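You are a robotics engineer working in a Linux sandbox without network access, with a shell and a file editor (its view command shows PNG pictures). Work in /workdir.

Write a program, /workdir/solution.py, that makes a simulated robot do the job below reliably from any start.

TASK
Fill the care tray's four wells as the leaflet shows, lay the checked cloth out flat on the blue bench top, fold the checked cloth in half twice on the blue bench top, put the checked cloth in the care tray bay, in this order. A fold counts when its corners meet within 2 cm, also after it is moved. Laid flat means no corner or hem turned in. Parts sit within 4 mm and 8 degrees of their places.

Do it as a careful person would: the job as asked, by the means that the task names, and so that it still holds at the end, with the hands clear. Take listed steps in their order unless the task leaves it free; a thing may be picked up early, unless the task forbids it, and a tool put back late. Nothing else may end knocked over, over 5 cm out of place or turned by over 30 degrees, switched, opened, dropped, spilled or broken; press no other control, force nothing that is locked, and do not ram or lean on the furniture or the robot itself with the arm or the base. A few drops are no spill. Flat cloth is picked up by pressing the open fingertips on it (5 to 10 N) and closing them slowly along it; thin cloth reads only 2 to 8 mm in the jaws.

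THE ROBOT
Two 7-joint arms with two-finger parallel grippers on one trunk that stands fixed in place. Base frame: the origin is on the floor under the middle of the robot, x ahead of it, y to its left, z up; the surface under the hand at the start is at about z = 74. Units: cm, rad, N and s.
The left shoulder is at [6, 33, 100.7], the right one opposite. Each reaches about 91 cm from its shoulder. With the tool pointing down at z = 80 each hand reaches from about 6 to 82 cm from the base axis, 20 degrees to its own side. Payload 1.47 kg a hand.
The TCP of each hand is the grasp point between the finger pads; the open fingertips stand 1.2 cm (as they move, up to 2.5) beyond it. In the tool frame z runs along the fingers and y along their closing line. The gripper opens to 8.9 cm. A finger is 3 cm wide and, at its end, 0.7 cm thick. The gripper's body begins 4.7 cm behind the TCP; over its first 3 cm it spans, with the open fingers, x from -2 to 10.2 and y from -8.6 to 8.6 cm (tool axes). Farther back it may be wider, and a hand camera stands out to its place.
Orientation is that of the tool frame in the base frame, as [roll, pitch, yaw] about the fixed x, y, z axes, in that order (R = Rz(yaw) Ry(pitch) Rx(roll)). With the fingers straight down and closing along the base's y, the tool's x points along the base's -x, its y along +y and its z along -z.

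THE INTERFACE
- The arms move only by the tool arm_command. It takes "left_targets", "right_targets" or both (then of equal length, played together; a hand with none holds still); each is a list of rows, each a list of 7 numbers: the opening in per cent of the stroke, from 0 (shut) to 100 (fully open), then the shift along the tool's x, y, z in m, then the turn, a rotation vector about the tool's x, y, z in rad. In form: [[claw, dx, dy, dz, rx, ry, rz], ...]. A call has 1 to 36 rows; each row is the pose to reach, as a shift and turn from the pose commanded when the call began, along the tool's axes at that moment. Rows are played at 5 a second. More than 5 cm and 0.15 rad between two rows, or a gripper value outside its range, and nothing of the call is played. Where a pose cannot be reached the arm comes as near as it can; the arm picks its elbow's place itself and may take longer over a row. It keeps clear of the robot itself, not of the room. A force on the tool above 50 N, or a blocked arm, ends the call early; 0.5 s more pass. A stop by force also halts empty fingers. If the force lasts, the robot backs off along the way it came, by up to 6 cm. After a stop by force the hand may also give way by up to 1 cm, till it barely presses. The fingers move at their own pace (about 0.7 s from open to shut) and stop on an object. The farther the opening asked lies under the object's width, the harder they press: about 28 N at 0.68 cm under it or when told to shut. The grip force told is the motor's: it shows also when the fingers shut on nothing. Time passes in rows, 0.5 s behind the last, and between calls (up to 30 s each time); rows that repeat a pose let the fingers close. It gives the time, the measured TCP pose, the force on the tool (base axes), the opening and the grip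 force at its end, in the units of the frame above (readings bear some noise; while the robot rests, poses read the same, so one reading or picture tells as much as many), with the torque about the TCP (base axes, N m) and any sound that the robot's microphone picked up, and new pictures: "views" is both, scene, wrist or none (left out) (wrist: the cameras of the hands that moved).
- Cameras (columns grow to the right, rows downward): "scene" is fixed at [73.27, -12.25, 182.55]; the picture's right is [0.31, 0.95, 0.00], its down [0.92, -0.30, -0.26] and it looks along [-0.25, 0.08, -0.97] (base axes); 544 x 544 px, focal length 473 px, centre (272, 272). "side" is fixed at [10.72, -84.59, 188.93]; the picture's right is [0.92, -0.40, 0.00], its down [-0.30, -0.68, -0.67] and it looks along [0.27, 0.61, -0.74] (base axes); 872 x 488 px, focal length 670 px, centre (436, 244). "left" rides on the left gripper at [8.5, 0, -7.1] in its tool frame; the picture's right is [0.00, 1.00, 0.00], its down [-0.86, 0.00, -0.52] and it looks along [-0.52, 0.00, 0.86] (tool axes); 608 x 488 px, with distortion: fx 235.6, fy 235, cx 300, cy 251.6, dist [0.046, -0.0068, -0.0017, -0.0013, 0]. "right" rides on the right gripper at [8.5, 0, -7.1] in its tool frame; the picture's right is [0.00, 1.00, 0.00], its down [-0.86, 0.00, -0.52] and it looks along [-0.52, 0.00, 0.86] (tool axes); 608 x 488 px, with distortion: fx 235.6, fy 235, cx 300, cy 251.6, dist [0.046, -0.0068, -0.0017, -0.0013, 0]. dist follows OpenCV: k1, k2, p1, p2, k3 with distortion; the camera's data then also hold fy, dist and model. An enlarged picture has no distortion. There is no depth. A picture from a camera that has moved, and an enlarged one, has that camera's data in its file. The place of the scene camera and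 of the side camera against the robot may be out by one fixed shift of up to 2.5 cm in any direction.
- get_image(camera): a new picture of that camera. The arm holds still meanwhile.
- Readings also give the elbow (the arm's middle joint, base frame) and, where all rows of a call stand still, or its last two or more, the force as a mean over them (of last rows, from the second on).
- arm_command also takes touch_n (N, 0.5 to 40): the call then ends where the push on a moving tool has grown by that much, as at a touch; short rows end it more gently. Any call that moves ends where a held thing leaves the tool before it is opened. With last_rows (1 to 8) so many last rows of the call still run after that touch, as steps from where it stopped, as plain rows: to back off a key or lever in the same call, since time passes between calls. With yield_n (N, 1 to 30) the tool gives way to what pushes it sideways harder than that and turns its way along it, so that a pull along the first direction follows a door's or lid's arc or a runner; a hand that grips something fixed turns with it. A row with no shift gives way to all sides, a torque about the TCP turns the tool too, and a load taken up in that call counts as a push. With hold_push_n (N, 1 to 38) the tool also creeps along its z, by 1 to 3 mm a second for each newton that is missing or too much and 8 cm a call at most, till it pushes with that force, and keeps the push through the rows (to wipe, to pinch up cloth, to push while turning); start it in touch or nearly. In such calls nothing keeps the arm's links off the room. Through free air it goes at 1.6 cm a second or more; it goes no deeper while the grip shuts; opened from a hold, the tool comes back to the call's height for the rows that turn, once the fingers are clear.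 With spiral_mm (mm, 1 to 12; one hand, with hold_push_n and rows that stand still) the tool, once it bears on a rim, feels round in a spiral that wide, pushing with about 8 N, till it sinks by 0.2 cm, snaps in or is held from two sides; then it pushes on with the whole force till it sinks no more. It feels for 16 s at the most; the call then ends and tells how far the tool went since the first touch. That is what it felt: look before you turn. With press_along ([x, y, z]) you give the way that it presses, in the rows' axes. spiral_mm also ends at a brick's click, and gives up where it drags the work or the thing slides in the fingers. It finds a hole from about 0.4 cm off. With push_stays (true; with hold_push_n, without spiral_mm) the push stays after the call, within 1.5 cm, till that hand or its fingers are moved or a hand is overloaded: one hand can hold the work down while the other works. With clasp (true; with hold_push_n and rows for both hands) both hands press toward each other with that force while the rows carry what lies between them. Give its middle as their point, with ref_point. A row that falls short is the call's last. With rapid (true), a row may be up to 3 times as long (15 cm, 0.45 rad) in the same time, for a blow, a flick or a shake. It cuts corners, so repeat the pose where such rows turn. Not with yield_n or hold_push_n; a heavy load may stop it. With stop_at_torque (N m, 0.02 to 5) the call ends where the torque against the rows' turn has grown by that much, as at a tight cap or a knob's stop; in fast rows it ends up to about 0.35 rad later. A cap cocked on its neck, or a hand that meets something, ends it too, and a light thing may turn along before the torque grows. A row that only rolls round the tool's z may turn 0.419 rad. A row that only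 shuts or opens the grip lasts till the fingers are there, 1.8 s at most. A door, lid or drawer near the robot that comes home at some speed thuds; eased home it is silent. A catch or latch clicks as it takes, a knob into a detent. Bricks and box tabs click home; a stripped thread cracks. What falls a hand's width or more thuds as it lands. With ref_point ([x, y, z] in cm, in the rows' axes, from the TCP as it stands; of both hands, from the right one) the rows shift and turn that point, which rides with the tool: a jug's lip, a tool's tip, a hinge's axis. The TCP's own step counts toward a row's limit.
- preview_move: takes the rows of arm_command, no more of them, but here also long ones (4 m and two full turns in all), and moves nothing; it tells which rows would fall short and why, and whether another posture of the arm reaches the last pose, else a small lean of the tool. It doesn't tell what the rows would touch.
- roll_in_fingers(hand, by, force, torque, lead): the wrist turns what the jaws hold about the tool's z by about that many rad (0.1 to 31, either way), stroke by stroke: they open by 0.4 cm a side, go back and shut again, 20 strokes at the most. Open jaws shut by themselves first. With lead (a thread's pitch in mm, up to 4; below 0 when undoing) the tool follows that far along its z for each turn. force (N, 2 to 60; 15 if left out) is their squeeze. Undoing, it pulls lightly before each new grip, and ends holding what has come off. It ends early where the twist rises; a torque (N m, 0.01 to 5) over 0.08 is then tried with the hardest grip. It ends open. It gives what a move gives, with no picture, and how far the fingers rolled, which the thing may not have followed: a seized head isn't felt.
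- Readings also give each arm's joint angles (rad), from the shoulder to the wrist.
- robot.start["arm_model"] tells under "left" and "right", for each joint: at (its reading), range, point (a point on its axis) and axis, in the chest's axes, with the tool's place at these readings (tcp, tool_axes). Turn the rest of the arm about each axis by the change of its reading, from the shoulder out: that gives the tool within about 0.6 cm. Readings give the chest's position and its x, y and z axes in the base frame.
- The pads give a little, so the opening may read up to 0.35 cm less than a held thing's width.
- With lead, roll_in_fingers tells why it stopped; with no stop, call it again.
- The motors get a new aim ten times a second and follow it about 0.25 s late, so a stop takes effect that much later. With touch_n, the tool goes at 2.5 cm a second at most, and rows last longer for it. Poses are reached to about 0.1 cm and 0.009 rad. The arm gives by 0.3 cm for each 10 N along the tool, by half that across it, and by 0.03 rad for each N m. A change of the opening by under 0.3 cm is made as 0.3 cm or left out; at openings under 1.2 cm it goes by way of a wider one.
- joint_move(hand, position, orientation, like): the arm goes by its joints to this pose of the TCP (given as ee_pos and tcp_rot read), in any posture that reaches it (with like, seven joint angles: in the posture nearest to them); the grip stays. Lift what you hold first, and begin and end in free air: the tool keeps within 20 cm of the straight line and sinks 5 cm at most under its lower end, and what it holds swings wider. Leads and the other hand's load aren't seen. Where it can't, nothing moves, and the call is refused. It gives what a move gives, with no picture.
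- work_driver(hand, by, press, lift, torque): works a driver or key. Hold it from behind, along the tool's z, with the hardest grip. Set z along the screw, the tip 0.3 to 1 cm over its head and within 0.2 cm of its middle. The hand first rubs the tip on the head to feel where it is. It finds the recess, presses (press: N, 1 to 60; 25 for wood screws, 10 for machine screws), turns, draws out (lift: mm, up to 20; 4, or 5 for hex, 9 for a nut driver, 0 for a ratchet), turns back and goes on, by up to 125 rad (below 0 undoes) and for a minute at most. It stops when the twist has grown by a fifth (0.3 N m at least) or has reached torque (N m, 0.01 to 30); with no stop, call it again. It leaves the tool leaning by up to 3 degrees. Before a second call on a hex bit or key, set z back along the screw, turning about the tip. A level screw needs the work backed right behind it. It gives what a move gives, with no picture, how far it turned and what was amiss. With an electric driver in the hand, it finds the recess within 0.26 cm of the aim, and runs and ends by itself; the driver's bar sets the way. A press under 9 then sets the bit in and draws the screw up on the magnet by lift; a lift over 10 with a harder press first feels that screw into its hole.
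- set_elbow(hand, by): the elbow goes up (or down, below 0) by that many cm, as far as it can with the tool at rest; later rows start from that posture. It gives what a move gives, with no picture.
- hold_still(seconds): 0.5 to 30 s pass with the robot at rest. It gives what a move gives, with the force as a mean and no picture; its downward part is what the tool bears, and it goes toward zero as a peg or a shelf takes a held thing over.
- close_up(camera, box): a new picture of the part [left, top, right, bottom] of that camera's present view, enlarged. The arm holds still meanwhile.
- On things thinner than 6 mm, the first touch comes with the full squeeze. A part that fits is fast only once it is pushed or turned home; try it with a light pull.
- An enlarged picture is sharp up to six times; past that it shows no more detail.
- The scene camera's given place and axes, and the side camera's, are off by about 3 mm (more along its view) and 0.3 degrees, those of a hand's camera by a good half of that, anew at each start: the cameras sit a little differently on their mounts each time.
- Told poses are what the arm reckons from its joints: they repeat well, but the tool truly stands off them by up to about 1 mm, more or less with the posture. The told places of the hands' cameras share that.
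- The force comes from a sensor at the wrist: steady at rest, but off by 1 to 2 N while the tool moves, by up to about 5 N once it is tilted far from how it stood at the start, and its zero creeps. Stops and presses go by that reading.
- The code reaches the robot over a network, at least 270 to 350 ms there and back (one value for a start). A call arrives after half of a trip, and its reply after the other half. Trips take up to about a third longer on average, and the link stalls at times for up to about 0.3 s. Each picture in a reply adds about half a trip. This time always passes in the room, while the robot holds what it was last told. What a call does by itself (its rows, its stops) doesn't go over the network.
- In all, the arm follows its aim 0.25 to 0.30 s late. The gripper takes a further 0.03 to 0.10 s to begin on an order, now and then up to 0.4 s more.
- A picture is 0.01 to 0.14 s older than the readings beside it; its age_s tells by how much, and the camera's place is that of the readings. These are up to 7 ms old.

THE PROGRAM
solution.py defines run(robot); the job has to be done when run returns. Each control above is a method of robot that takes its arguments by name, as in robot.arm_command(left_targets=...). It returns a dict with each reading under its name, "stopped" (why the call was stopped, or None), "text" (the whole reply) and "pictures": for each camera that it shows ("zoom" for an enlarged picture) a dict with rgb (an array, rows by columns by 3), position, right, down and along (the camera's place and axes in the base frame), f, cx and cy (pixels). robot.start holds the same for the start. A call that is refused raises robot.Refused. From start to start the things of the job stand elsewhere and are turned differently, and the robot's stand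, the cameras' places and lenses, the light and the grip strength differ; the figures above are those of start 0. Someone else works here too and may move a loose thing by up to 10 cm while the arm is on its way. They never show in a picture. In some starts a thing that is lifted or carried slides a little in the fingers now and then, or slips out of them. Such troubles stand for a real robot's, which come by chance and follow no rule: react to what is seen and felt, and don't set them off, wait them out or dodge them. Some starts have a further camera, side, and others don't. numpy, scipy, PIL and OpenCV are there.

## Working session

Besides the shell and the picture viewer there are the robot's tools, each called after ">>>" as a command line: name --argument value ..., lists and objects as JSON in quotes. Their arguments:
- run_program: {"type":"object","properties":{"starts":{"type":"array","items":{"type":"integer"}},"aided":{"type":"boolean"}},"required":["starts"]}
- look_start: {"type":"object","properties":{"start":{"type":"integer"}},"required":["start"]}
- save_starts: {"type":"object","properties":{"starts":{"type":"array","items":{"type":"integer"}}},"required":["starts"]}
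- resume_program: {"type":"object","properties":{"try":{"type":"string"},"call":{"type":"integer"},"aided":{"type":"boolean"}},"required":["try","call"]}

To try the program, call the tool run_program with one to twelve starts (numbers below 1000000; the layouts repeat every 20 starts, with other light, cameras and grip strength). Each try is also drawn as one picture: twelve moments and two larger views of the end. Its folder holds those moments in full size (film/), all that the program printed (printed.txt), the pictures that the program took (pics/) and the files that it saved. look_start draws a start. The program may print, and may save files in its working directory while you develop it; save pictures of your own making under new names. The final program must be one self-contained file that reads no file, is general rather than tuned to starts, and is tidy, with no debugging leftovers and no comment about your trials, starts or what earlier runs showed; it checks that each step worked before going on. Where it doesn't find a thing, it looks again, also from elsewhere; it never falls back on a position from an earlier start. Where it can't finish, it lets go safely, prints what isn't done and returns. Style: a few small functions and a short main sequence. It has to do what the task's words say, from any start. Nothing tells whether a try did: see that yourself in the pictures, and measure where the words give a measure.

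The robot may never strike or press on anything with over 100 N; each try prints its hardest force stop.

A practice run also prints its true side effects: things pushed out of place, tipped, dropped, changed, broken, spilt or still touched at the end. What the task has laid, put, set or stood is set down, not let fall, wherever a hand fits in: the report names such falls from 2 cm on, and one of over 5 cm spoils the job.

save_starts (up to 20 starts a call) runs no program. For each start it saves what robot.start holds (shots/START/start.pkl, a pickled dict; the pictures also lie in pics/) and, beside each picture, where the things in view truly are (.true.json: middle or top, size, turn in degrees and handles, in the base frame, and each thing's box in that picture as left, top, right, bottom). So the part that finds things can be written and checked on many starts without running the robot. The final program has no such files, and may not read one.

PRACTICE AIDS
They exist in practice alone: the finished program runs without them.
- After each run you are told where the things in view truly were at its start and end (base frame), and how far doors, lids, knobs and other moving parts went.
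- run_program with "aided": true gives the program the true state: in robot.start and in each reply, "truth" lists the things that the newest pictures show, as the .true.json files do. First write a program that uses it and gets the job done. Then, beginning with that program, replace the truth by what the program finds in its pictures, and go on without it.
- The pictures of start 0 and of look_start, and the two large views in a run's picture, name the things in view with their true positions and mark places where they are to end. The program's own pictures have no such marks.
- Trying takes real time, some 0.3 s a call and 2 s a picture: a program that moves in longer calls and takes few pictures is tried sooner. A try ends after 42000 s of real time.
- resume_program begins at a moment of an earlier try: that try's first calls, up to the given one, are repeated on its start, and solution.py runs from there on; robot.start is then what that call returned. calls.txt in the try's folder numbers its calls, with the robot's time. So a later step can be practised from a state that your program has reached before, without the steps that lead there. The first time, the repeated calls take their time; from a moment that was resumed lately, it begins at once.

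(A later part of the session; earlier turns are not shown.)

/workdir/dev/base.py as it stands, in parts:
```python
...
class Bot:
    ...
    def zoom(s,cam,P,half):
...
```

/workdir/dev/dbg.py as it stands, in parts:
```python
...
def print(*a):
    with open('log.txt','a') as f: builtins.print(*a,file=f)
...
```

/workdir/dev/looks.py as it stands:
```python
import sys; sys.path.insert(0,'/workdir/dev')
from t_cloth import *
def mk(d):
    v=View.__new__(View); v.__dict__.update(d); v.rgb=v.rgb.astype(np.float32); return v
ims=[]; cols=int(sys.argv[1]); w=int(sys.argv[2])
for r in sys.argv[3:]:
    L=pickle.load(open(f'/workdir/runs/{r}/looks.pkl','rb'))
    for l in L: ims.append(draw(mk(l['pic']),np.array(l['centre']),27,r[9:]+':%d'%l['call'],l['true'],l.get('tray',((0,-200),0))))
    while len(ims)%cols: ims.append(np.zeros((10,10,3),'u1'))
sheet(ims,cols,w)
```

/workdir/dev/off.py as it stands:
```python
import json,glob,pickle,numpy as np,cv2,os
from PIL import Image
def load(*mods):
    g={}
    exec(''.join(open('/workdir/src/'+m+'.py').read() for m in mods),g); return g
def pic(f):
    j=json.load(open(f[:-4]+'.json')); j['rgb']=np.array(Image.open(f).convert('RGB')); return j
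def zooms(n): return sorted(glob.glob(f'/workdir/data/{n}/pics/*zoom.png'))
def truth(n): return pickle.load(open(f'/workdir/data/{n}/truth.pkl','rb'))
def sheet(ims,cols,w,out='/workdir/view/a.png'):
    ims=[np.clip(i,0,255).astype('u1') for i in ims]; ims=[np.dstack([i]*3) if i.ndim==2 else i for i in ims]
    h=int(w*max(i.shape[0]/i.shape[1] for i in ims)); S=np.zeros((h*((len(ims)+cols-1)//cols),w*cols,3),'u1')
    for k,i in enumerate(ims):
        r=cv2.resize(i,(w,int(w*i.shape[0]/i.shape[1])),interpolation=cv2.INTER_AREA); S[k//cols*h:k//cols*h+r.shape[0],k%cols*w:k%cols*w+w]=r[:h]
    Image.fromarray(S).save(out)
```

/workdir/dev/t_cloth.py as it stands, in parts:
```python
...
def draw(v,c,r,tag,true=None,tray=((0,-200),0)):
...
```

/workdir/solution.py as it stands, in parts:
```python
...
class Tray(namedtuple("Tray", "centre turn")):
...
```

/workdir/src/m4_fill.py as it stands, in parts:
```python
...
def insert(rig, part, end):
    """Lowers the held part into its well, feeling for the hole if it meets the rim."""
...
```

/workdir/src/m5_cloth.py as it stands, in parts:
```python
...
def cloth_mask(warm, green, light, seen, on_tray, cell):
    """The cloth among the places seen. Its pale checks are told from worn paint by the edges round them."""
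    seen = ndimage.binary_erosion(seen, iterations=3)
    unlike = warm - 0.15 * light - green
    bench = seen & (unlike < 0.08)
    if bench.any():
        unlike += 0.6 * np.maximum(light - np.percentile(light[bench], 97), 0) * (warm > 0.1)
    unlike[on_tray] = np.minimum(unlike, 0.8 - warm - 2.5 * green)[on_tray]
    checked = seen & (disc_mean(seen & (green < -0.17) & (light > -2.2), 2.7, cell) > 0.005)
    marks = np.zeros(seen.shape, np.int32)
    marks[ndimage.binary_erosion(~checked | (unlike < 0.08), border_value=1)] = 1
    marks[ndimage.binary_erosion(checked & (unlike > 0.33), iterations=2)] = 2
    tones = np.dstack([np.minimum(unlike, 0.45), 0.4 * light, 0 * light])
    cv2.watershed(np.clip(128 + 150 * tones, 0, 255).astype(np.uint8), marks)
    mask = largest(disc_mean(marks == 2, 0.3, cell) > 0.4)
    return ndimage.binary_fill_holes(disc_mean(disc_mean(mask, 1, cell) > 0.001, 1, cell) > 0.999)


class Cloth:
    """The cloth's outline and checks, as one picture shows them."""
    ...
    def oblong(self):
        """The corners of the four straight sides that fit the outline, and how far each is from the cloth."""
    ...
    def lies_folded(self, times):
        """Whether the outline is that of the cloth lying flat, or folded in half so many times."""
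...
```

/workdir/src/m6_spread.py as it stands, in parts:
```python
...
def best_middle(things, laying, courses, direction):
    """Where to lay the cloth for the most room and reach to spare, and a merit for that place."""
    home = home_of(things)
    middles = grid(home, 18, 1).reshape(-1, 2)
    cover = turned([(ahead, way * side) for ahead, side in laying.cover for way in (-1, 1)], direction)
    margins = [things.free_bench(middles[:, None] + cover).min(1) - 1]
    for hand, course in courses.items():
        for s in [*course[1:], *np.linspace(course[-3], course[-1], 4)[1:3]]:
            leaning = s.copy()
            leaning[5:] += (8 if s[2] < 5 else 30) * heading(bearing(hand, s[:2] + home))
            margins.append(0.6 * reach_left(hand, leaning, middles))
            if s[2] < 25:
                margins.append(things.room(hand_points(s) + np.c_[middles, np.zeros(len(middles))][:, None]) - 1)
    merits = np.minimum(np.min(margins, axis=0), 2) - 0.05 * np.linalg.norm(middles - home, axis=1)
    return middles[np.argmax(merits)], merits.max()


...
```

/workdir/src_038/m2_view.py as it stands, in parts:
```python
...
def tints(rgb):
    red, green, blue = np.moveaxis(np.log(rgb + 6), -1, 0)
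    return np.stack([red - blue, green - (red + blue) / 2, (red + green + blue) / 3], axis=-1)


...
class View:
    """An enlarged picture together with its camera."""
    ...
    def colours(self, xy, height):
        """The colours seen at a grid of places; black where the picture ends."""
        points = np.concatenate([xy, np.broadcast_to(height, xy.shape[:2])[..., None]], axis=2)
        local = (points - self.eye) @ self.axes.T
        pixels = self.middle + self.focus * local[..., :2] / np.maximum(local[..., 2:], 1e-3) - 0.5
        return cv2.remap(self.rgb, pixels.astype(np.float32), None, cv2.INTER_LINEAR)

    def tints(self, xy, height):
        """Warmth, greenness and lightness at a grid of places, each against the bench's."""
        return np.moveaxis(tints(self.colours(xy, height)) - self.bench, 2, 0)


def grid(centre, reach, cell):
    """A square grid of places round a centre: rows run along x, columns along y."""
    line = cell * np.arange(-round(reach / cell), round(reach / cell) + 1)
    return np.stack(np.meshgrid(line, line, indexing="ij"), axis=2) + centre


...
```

```bash
cd /workdir && sed -i 's/middles = grid(home, 18, 1)/middles = grid(home, 18, 1.5)/' src/m6_spread.py && cat > /tmp/a.py <<'EOF'
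import sys,time; sys.path.insert(0,'/workdir/dev')
from t_cloth import *
f=sorted(glob.glob('/workdir/runs/028_start0/pics/*zoom.png'))[-1]; v=View(pic(f))
c=np.array([35,-28.]); P=grid(c,17,0.1); w,g_,l=v.tints(P,0.8)
ims=[draw(v,c,17,'',None,((36.6,-28),0)),((0.8-w-2.5*g_)*300+100)[::-1,::-1],((w-0.15*l-g_)*300+100)[::-1,::-1]]
for n in (3,8,14,17):
    T=truth(n); v=View(pic(zooms(n)[0])); c=np.array([t for k,t in T.items() if 'tray' in k][0].get('centre')[:2]); P=grid(c,17,0.1); w,g_,l=v.tints(P,0.8)
    ims+=[v.colours(P,0.8)[::-1,::-1],((0.8-w-2.5*g_)*300+100)[::-1,::-1]]
    m=(slice(110,230),)*2; print(n,np.percentile(w[m],[2,50,98]).round(2),np.percentile(g_[m],[2,50,98]).round(2))
sheet(ims,4,340)
EOF
python /tmp/a.py
```

```text
Traceback (most recent call last):
  File "/tmp/a.py", line 7, in <module>
    T=truth(n); v=View(pic(zooms(n)[0])); c=np.array([t for k,t in T.items() if 'tray' in k][0].get('centre')[:2]); P=grid(c,17,0.1); w,g_,l=v.tints(P,0.8)
                                                     ~~~~~~~~~~~~~~~~~~~~~~~~~~~~~~~~~~~~~~~~~~~~~~~~~~~~~~~~^^^^
TypeError: 'NoneType' object is not subscriptable
```

View /workdir/view/a.png

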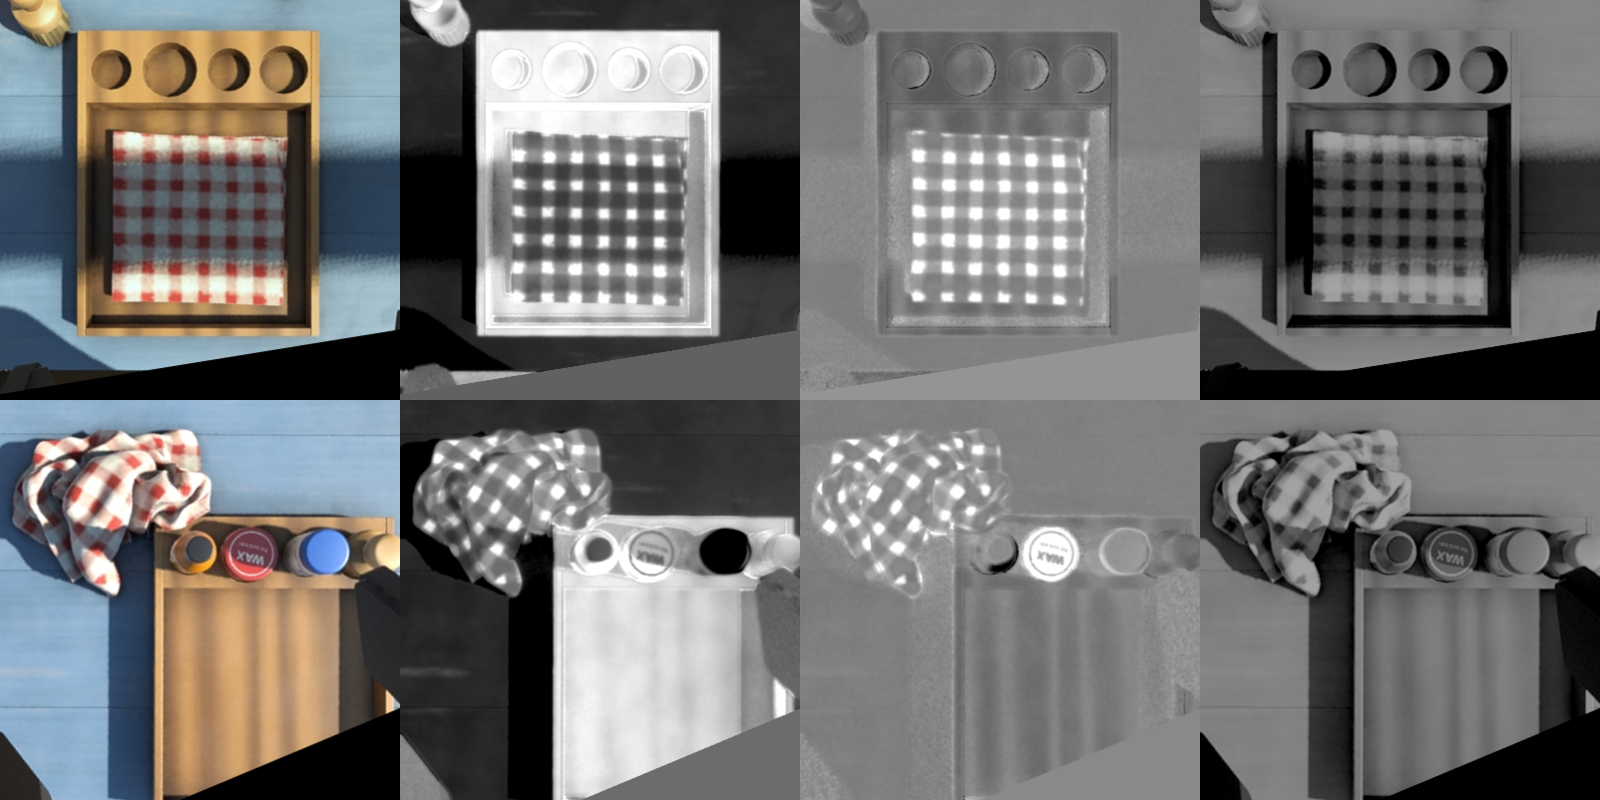

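```bash
cd /workdir && cat > /tmp/a.py <<'EOF'
import sys,time; sys.path.insert(0,'/workdir/dev')
from t_cloth import *
f=sorted(glob.glob('/workdir/runs/028_start0/pics/*zoom.png'))[-1]; v=View(pic(f))
c=np.array([35,-28.]); P=grid(c,17,0.1); w,g_,l=v.tints(P,0.8)
def at(x,y): i,j=int((x-18)*10),int((y+45)*10); return np.round([w[i,j],g_[i,j],l[i,j]],2)
for nm,p in (('wood',(43,-28)),('shade r',(35,-38)),('shade l',(35,-18.5)),('shade r lit',(41,-38)),('near wall',(23,-28))): print(nm,at(*p))
m=(slice(90,220),slice(110,230)); X=np.c_[w[m].ravel(),g_[m].ravel(),l[m].ravel()]; u=X[:,0]+2.5*X[:,1]-0.2*X[:,2]; print('cloth',np.percentile(u,[1,50,99]))
U=lambda w,g_,l:((0.72-w-2.5*g_+0.2*l)*300+100)[::-1,::-1]
ims=[v.colours(P,0.8)[::-1,::-1],U(w,g_,l)]
B={3:(58,0),8:(73,0),14:(58,-5),17:(63,0),11:(53,0)}
for n,b in B.items():
    v=View(pic(zooms(n)[0])); c=np.array(b)+[-16.4,-33]; P=grid(c,17,0.1); w,g_,l=v.tints(P,0.8)
    ims+=[v.colours(P,0.8)[::-1,::-1],U(w,g_,l)]
    m=(slice(40,240),slice(65,275)); print(n,np.percentile((w+2.5*g_-0.2*l)[m],[0.5,5,50,98]).round(2))
sheet(ims,6,260)
EOF
python /tmp/a.py
```

```text
wood [ 1.    0.06 -0.17]
shade r [ 0.48 -0.05 -1.41]
shade l [ 0.41 -0.05 -1.45]
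shade r lit [ 0.57 -0.06 -1.44]
near wall [ 0.6  -0.06 -1.38]
cloth [0.0603099  0.17847896 0.40422866]
3 [0.32 0.5  0.78 0.97]
8 [0.55 0.64 0.88 1.13]
14 [0.28 0.34 0.78 0.96]
17 [0.39 0.56 0.8  1.  ]
11 [0.38 0.64 0.96 1.18]
```

View /workdir/view/a.png

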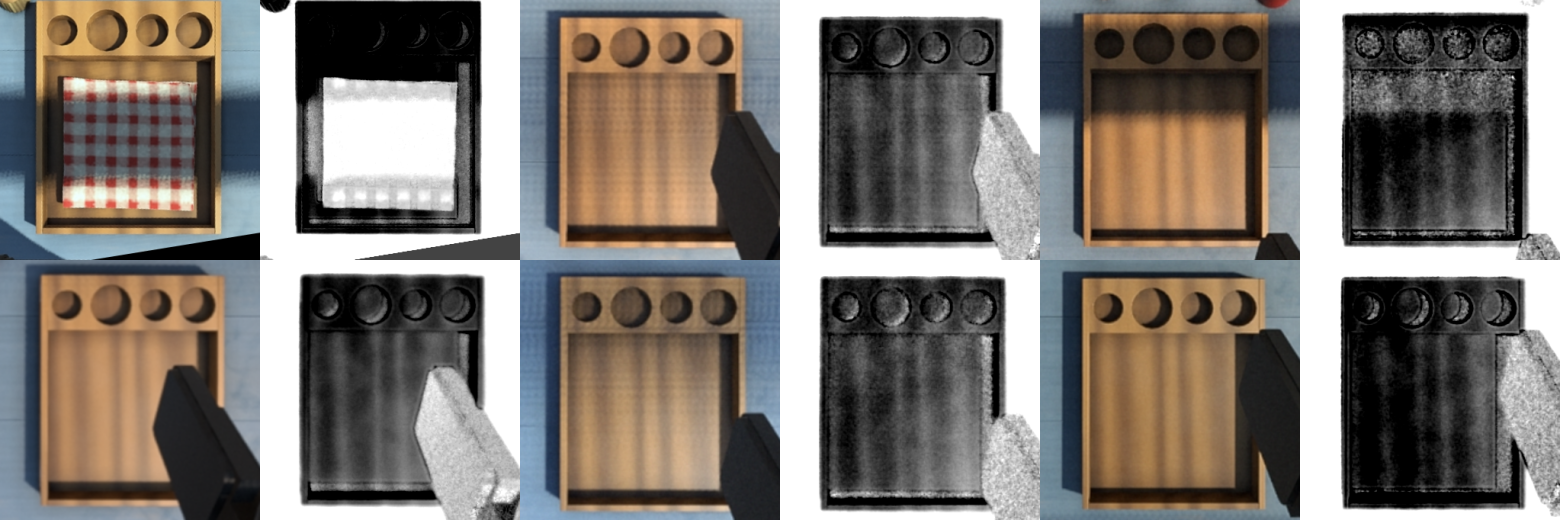

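```bash
cd /workdir && sed -i 's/np.minimum(unlike, 0.8 - warm - 2.5 \* green)/np.minimum(unlike, 0.7 - warm - 2.5 * green + 0.28 * np.minimum(light, 0))/' src/m5_cloth.py && cat > /tmp/b.py <<'EOF'
import sys,time; sys.path.insert(0,'/workdir/dev')
from t_cloth import *
f=sorted(glob.glob('/workdir/runs/028_start0/pics/*zoom.png'))[-1]; v=View(pic(f))
cl=Cloth(v,grid(np.array([33.,-28]),32,.1),Tray(np.array([36.6,-28]),0)); c,gp=cl.oblong(); print(cl.share,np.linalg.norm(c-np.roll(c,1,0),axis=1),gp,cl.lies_folded(2))
EOF
python /tmp/b.py; echo "ROUNDS=10" > dev/r.py; ./mk.sh src/m[0-7]*.py dev/dbg.py dev/r.py; python -m pyflakes solution.py 2>/dev/null | head; python -c "import ast;ast.parse(open('solution.py').read())"
```

```text
0.25910753343611076 [16.96896353 16.59311012 17.26959769 16.71399665] [0.12813394 0.08715151 0.09974174 0.22921531] True
```

>>> run_program --starts '[0,4,8,9,14,18]' --aided true

```text
start 0: the program ran to its end; ended at 648 s after 254 calls; force stops 0; side effects: none; picture: runs/039_start0/film.png
truly, at the start (base frame, cm): flax oil bottle middle [57.7, -36.8, 78.9], turned -12.0 degrees; wax tin middle [56.4, -3.4, 75.7], turned 177.0 degrees; scouring salt jar middle [47.9, -3.6, 77.5], turned -53.0 degrees; pot brush middle [53.1, -12.7, 77.5], turned 180.0 degrees; checked cloth middle [46.1, 40.6, 75.6], its own corners [[41.1, 45.5, 74.1], [33.6, 39.7, 74.9], [54.0, 40.8, 74.1], [52.5, 50.4, 74.1]], 29% lying open; blue bench top top [53.0, 5.0, 74.0], turned -90.0 degrees; care tray bay top [33.5, -28.0, 74.6], turned -90.0 degrees; care tray middle [36.6, -28.0, 75.4], turned -90.0 degrees; leaflet middle [75.8, -27.3, 87.3], turned -89.0 degrees
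truly, at the end (base frame, cm): flax oil bottle middle [47.4, -19.5, 80.3], turned -8.0 degrees; wax tin middle [47.2, -24.9, 77.1], turned 47.0 degrees; scouring salt jar middle [47.3, -30.6, 78.9], turned -60.0 degrees; pot brush middle [47.3, -35.9, 78.9], turned 66.0 degrees; checked cloth middle [32.7, -28.1, 75.0], its own corners [[40.4, -37.0, 74.8], [39.6, -36.7, 75.0], [39.9, -35.6, 74.7], [40.0, -36.6, 74.7]], 26% lying open; blue bench top top [53.0, 5.0, 74.0], turned -90.0 degrees; care tray bay top [33.4, -27.7, 74.6], turned -90.0 degrees; care tray middle [36.4, -27.7, 75.4], turned -90.0 degrees; leaflet middle [75.8, -27.3, 87.3], turned -89.0 degrees
SPIRAL wax tin; RETRY scouring salt jar 112.8; filled 87 200.1; 94: 30% TIP 90; 113: 37% EDGE 180; 133: 54% HEM 0; 150: 96% WIPE; 159: 100% FOLD1 120; 177: 51% (0.7) HEM 0; 194: 97% WIPE; 203: 101% FOLD1 -60; 221: 52% (0.6) FOLD2 180; 239: 26% (1.4) STOW True; TROUBLE the cloth does not lie folded in the bay;

start 4: the program ran to its end; ended at 696 s after 253 calls; force stops 0; side effects: none; picture: runs/039_start4/film.png
truly, at the start (base frame, cm): flax oil bottle middle [72.5, -37.0, 78.9], turned 89.0 degrees; wax tin middle [75.0, -29.1, 75.7], turned 40.0 degrees; scouring salt jar middle [75.0, -15.7, 77.5], turned -99.0 degrees; pot brush middle [58.3, 4.4, 77.5], turned -80.0 degrees; checked cloth middle [55.7, 42.4, 75.8], its own corners [[52.4, 47.2, 74.1], [45.4, 43.4, 75.5], [62.3, 42.5, 74.1], [67.7, 47.9, 74.4]], 25% lying open; blue bench top top [68.0, 10.0, 74.0], turned -90.0 degrees; care tray bay top [48.5, -23.0, 74.6], turned -90.0 degrees; care tray middle [51.6, -23.0, 75.4], turned -90.0 degrees; leaflet middle [90.9, -20.0, 87.3], turned -90.0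 degrees
truly, at the end (base frame, cm): flax oil bottle middle [62.4, -14.7, 80.3], turned 92.0 degrees; wax tin middle [62.5, -20.4, 77.1], turned 81.0 degrees; scouring salt jar middle [62.5, -25.9, 78.9], turned -75.0 degrees; pot brush middle [62.5, -31.1, 78.9], turned -76.0 degrees; checked cloth middle [50.8, 11.6, 74.4], its own corners [[67.9, 27.7, 74.1], [35.5, 26.6, 74.1], [35.6, -3.5, 75.5], [62.9, -2.9, 74.1]], 85% lying open; blue bench top top [68.0, 10.0, 74.0], turned -90.0 degrees; care tray bay top [48.5, -23.0, 74.6], turned -90.0 degrees; care tray middle [51.6, -23.0, 75.4], turned -90.0 degrees
filled 68 138.8; 75: 26% TIP 90; 97: 35% EDGE FAILED 0; 116: 65% HEM 165; 134: 74% HEM 0; 151: 81% HEM 165; 168: 82% HEM 0; 185: 82% HEM 165; 203: 77% HEM 0; 220: 81% HEM 165; 237: 82% EDGE 180; TROUBLE the cloth does not lie folded in the bay;

start 8: the program ran to its end; ended at 610 s after 245 calls; force stops 1, the hardest at 50 N; side effects: none; picture: runs/039_start8/film.png
truly, at the start (base frame, cm): flax oil bottle middle [76.1, -24.0, 78.9], turned 114.0 degrees; wax tin middle [75.5, -46.4, 75.7], turned 88.0 degrees; scouring salt jar middle [76.5, -32.6, 77.5], turned 84.0 degrees; pot brush middle [61.5, -3.1, 77.5], turned 11.0 degrees; checked cloth middle [58.5, 41.4, 75.8], its own corners [[53.7, 42.2, 74.1], [49.6, 36.0, 75.1], [64.9, 45.5, 74.1], [60.3, 53.4, 74.1]], 26% lying open; blue bench top top [73.0, 0.0, 74.0], turned -90.0 degrees; care tray bay top [53.5, -33.0, 74.6], turned -90.0 degrees
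truly, at the end (base frame, cm): flax oil bottle middle [67.4, -24.8, 80.3], turned 27.0 degrees; wax tin middle [67.4, -30.3, 77.1], turned -9.0 degrees; scouring salt jar middle [67.5, -35.8, 78.9], turned 144.0 degrees; pot brush middle [67.4, -41.2, 78.9], turned 13.0 degrees; checked cloth middle [60.3, 1.6, 74.1], its own corners [[76.8, -15.3, 74.1], [45.6, -13.1, 74.1], [43.6, 18.6, 74.1], [77.1, 18.4, 74.1]], 100% lying open; blue bench top top [73.0, 0.0, 74.0], turned -90.0 degrees; care tray bay top [53.5, -33.0, 74.6], turned -90.0 degrees; care tray middle [56.6, -33.0, 75.4], turned -90.0 degrees
RETRY wax tin 69.1; filled 87 179.5; 94: 25% TIP 70; 116: 25% EDGE FAILED 0; 130: 26% TIP 70; 146: 45% HEM FAILED 0; 160: 45% HEM 0; 177: 71% HEM 180; 195: 99% WIPE; 204: 102% HEM FAILED 0; 220: 97% HEM 180; 238: 99% WIPE; TROUBLE the cloth does not lie folded in the bay;

start 9: the program ran to its end; ended at 721 s after 282 calls; force stops 0; side effects: none; picture: runs/039_start9/film.png
truly, at the start (base frame, cm): flax oil bottle middle [70.5, -28.9, 78.9], turned -106.0 degrees; wax tin middle [72.2, -10.5, 75.7], turned -6.0 degrees; scouring salt jar middle [61.4, -11.1, 77.5], turned -177.0 degrees; pot brush middle [69.2, -43.8, 77.5], turned 105.0 degrees; checked cloth middle [55.7, 36.2, 75.7], its own corners [[48.5, 40.3, 74.1], [44.8, 31.4, 75.0], [59.8, 41.4, 77.7], [57.6, 47.1, 74.1]], 23% lying open; blue bench top top [68.0, 5.0, 74.0], turned -90.0 degrees; care tray bay top [48.5, -28.0, 74.6], turned -90.0 degrees
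truly, at the end (base frame, cm): flax oil bottle middle [62.3, -19.8, 80.3], turned -40.0 degrees; wax tin middle [62.1, -25.2, 77.1], turned 135.0 degrees; scouring salt jar middle [62.0, -30.9, 78.9], turned 172.0 degrees; pot brush middle [61.9, -36.3, 78.9], turned 105.0 degrees; checked cloth middle [50.8, 8.1, 74.2], its own corners [[34.5, -8.5, 74.2], [67.3, -8.2, 74.3], [67.2, 25.1, 74.4], [34.6, 24.4, 74.1]], 96% lying open; blue bench top top [68.0, 5.0, 74.0], turned -90.0 degrees; care tray bay top [48.2, -27.9, 74.6], turned -91.0 degrees; care tray middle [51.2, -27.9, 75.4], turned -91.0 degrees
SPIRAL wax tin; RETRY scouring salt jar 123.0; RETRY scouring salt jar 161.3; filled 107 242.5; 112: 24% TIP 90; 131: 39% EDGE FAILED 180; 145: 38% EDGE 180; 165: 43% EDGE 180; 185: 45% HEM 0; 202: 65% HEM 150; 222: 94% WIPE; 231: 99% HEM FAILED 0; 247: 96% HEM FAILED 180; 266: 98% HEM 180; TROUBLE the cloth does not lie folded in the bay;

start 14: the program ran to its end; ended at 836 s after 343 calls; force stops 0; side effects: none; picture: runs/039_start14/film.png
truly, at the start (base frame, cm): flax oil bottle middle [65.8, -35.6, 78.9], turned -26.0 degrees; wax tin middle [60.5, -18.3, 75.7], turned -52.0 degrees; scouring salt jar middle [64.8, -49.4, 77.5], turned 51.0 degrees; pot brush middle [66.2, -27.4, 77.5], turned -119.0 degrees; checked cloth middle [49.0, 21.6, 75.9], its own corners [[45.1, 26.1, 74.1], [38.6, 19.4, 75.3], [56.1, 23.6, 74.1], [57.4, 30.6, 74.2]], 24% lying open; blue bench top top [58.0, -5.0, 74.0], turned -90.0 degrees; care tray bay top [38.5, -38.0, 74.6], turned -90.0 degrees
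truly, at the end (base frame, cm): flax oil bottle middle [52.5, -29.7, 80.3], turned 14.0 degrees; wax tin middle [52.6, -35.2, 77.1], turned 65.0 degrees; scouring salt jar middle [52.5, -40.8, 78.9], turned -147.0 degrees; pot brush middle [52.5, -46.0, 78.9], turned 11.0 degrees; checked cloth middle [48.3, 3.9, 74.3], its own corners [[66.1, 2.2, 74.4], [38.9, 18.7, 74.3], [38.3, 19.2, 74.1], [66.6, 1.1, 74.1]], 50% lying open; blue bench top top [58.0, -5.0, 74.0], turned -90.0 degrees; care tray bay top [38.5, -38.0, 74.6], turned -90.0 degrees; care tray middle [41.6, -38.0, 75.4], turned -90.0 degrees
RETRY wax tin 70.4; RETRY scouring salt jar 127.9; RETRY scouring salt jar 164.9; STANDUP scouring salt jar; RETRY scouring salt jar 234.9; SPIRAL pot brush; RETRY pot brush 342.9; filled 180 401.0; 190: 25% TIP 90; 211: 25% EDGE 165; 229: 47% HEM 0; 246: 77% HEM 0; 264: 94% WIPE; 273: 99% HEM 180; 290: 97% WIPE; 299: 101% FOLD1 240; 317: 51% (0.3) FOLD2 FAILED 180; 331: 50% (1.1) FOLD2 FAILED 180; TROUBLE the cloth does not lie folded in the bay;

start 18: the program ran to its end; ended at 662 s after 260 calls; force stops 0; side effects: none; picture: runs/039_start18/film.png
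truly, at the start (base frame, cm): flax oil bottle middle [55.9, -57.5, 78.9], turned 161.0 degrees; wax tin middle [53.2, -23.2, 75.7], turned 21.0 degrees; scouring salt jar middle [59.1, -49.4, 77.5], turned -178.0 degrees; pot brush middle [61.5, -9.0, 77.5], turned -175.0 degrees; checked cloth middle [41.7, 27.5, 75.8], its own corners [[38.5, 32.4, 74.1], [30.9, 29.7, 75.2], [48.1, 27.5, 74.9], [52.6, 33.6, 74.1]], 25% lying open; blue bench top top [53.0, -10.0, 74.0], turned -90.0 degrees; care tray bay top [33.5, -43.0, 74.6], turned -90.0 degrees; care tray middle [36.6, -43.0, 75.4], turned -90.0 degrees; leaflet middle [75.7, -46.7, 87.3], turned -90.0 degrees
truly, at the end (base frame, cm): flax oil bottle middle [47.4, -34.8, 80.3], turned 148.0 degrees; wax tin middle [47.5, -40.3, 77.1], turned -11.0 degrees; scouring salt jar middle [47.4, -45.9, 78.9], turned -124.0 degrees; pot brush middle [47.3, -51.2, 78.9], turned -178.0 degrees; checked cloth middle [48.0, 4.2, 74.4], its own corners [[56.5, 11.8, 74.1], [56.6, 11.7, 74.2], [56.2, 11.8, 74.6], [54.5, 12.5, 74.2]], 26% lying open; blue bench top top [53.0, -10.0, 74.0], turned -90.0 degrees; care tray bay top [33.5, -43.0, 74.6], turned -90.0 degrees; care tray middle [36.6, -43.0, 75.4], turned -90.0 degrees; leaflet middle [75.7, -46.7, 87.3], turned -90.0 degrees
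RETRY scouring salt jar 91.4; filled 87 171.5; 97: 26% TIP 90; 118: 28% EDGE 180; 136: 56% HEM 0; 154: 88% EDGE 180; 172: 91% WIPE; 181: 100% HEM 0; 198: 94% HEM 0; 216: 99% WIPE; 225: 102% FOLD1 240; 243: 53% (0.4) FOLD2 180; TROUBLE the cloth does not lie folded in the bay;
```

```bash
cd /workdir && python dev/looks.py 10 198 039_start0 039_start4 039_start8 039_start9 039_start14 039_start18; for s in 0 8 9 14 18; do grep LOOK runs/039_start$s/log.txt | awk -v s=$s '$7>96 || ($7>49 && $7<54) {print s, $0}' | sed 's/ t [0-9.]*//; s/\[\[.*\]\]//' | cut -c1-150; done
```

```text
0 LOOK call 159 area 99.9 true 0.99  sides [33.7 33.  33.  33.5] gaps [0.2 0.6 0.1 0.5] mism 33.4 47.0
0 LOOK call 177 area 51.3 true 0.51  sides [34.3 16.7 33.6 16.9] gaps [0.2 0.4 0.3 1.4] mism 0.7 33.6
0 LOOK call 194 area 97.5 true 0.95  sides [32.1 33.5 32.6 33.4] gaps [0.4 0.5 0.9 0.1] mism 32.3 46.2
0 LOOK call 203 area 101.4 true 1.0  sides [33.5 33.9 33.5 33.3] gaps [0.2 0.4 0.6 0.1] mism 33.5 47.4
0 LOOK call 221 area 52.0 true 0.51  sides [33.8 17.2 34.1 16.8] gaps [0.3 0.2 1.1 0.4] mism 0.6 33.9
8 LOOK call 195 area 98.9 true 0.96  sides [32.8 32.7 33.6 35.2] gaps [2.4 0.5 0.3 2.1] mism 32.8 46.4
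8 LOOK call 204 area 101.6 true 1.0  sides [33.3 33.5 34.1 33.6] gaps [1.7 0.4 0.3 0.2] mism 33.5 47.2
8 LOOK call 220 area 97.2 true 0.95  sides [32.3 33.6 31.9 33.8] gaps [0.4 1.8 0.5 0.5] mism 32.1 46.3
8 LOOK call 238 area 98.8 true 0.96  sides [32.8 33.8 32.5 33.6] gaps [0.4 1.4 0.3 0.4] mism 32.5 46.7
9 LOOK call 231 area 98.6 true 0.98  sides [32.6 32.7 33.9 33.2] gaps [0.3 0.7 0.2 0.2] mism 33.2 46.8
9 LOOK call 247 area 96.4 true 0.96  sides [33.3 32.  33.6 32. ] gaps [0.6 0.6 0.3 0.1] mism 32.0 46.3
9 LOOK call 266 area 97.7 true 0.97  sides [32.6 33.  33.4 32.9] gaps [0.7 0.6 0.3 0. ] mism 32.9 46.6
14 LOOK call 273 area 99.2 true 0.99  sides [33.6 33.8 32.9 32.5] gaps [0.3 0.5 0.2 0.6] mism 33.5 47.0
14 LOOK call 290 area 97.2 true 0.95  sides [32.5 33.8 32.2 33. ] gaps [0.6 0.4 0.3 0.5] mism 32.1 46.5
14 LOOK call 299 area 100.8 true 1.0  sides [33.5 33.5 33.3 33.6] gaps [0.3 0.3 0.2 0.6] mism 33.4 47.6
14 LOOK call 317 area 51.0 true 0.52  sides [16.5 33.6 17.1 33.9] gaps [1.2 0.2 0.4 0.5] mism 0.3 33.8
14 LOOK call 331 area 50.5 true 0.51  sides [16.3 33.  17.1 33.8] gaps [0.1 0.2 0.9 0.5] mism 1.1 33.9
18 LOOK call 181 area 100.4 true 0.98  sides [33.1 32.3 34.4 34. ] gaps [0.5 0.4 0.3 1.1] mism 33.0 46.3
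18 LOOK call 216 area 98.8 true 0.97  sides [33.1 33.5 32.4 33.7] gaps [0.4 0.8 1.  0.5] mism 32.9 45.9
18 LOOK call 225 area 102.1 true 1.0  sides [33.6 33.7 33.7 33.9] gaps [0.4 0.6 0.8 0.3] mism 33.1 47.0
18 LOOK call 243 area 52.8 true 0.52  sides [17.2 34.2 17.2 33.9] gaps [0.2 0.3 0.6 0.5] mism 0.4 33.6
```

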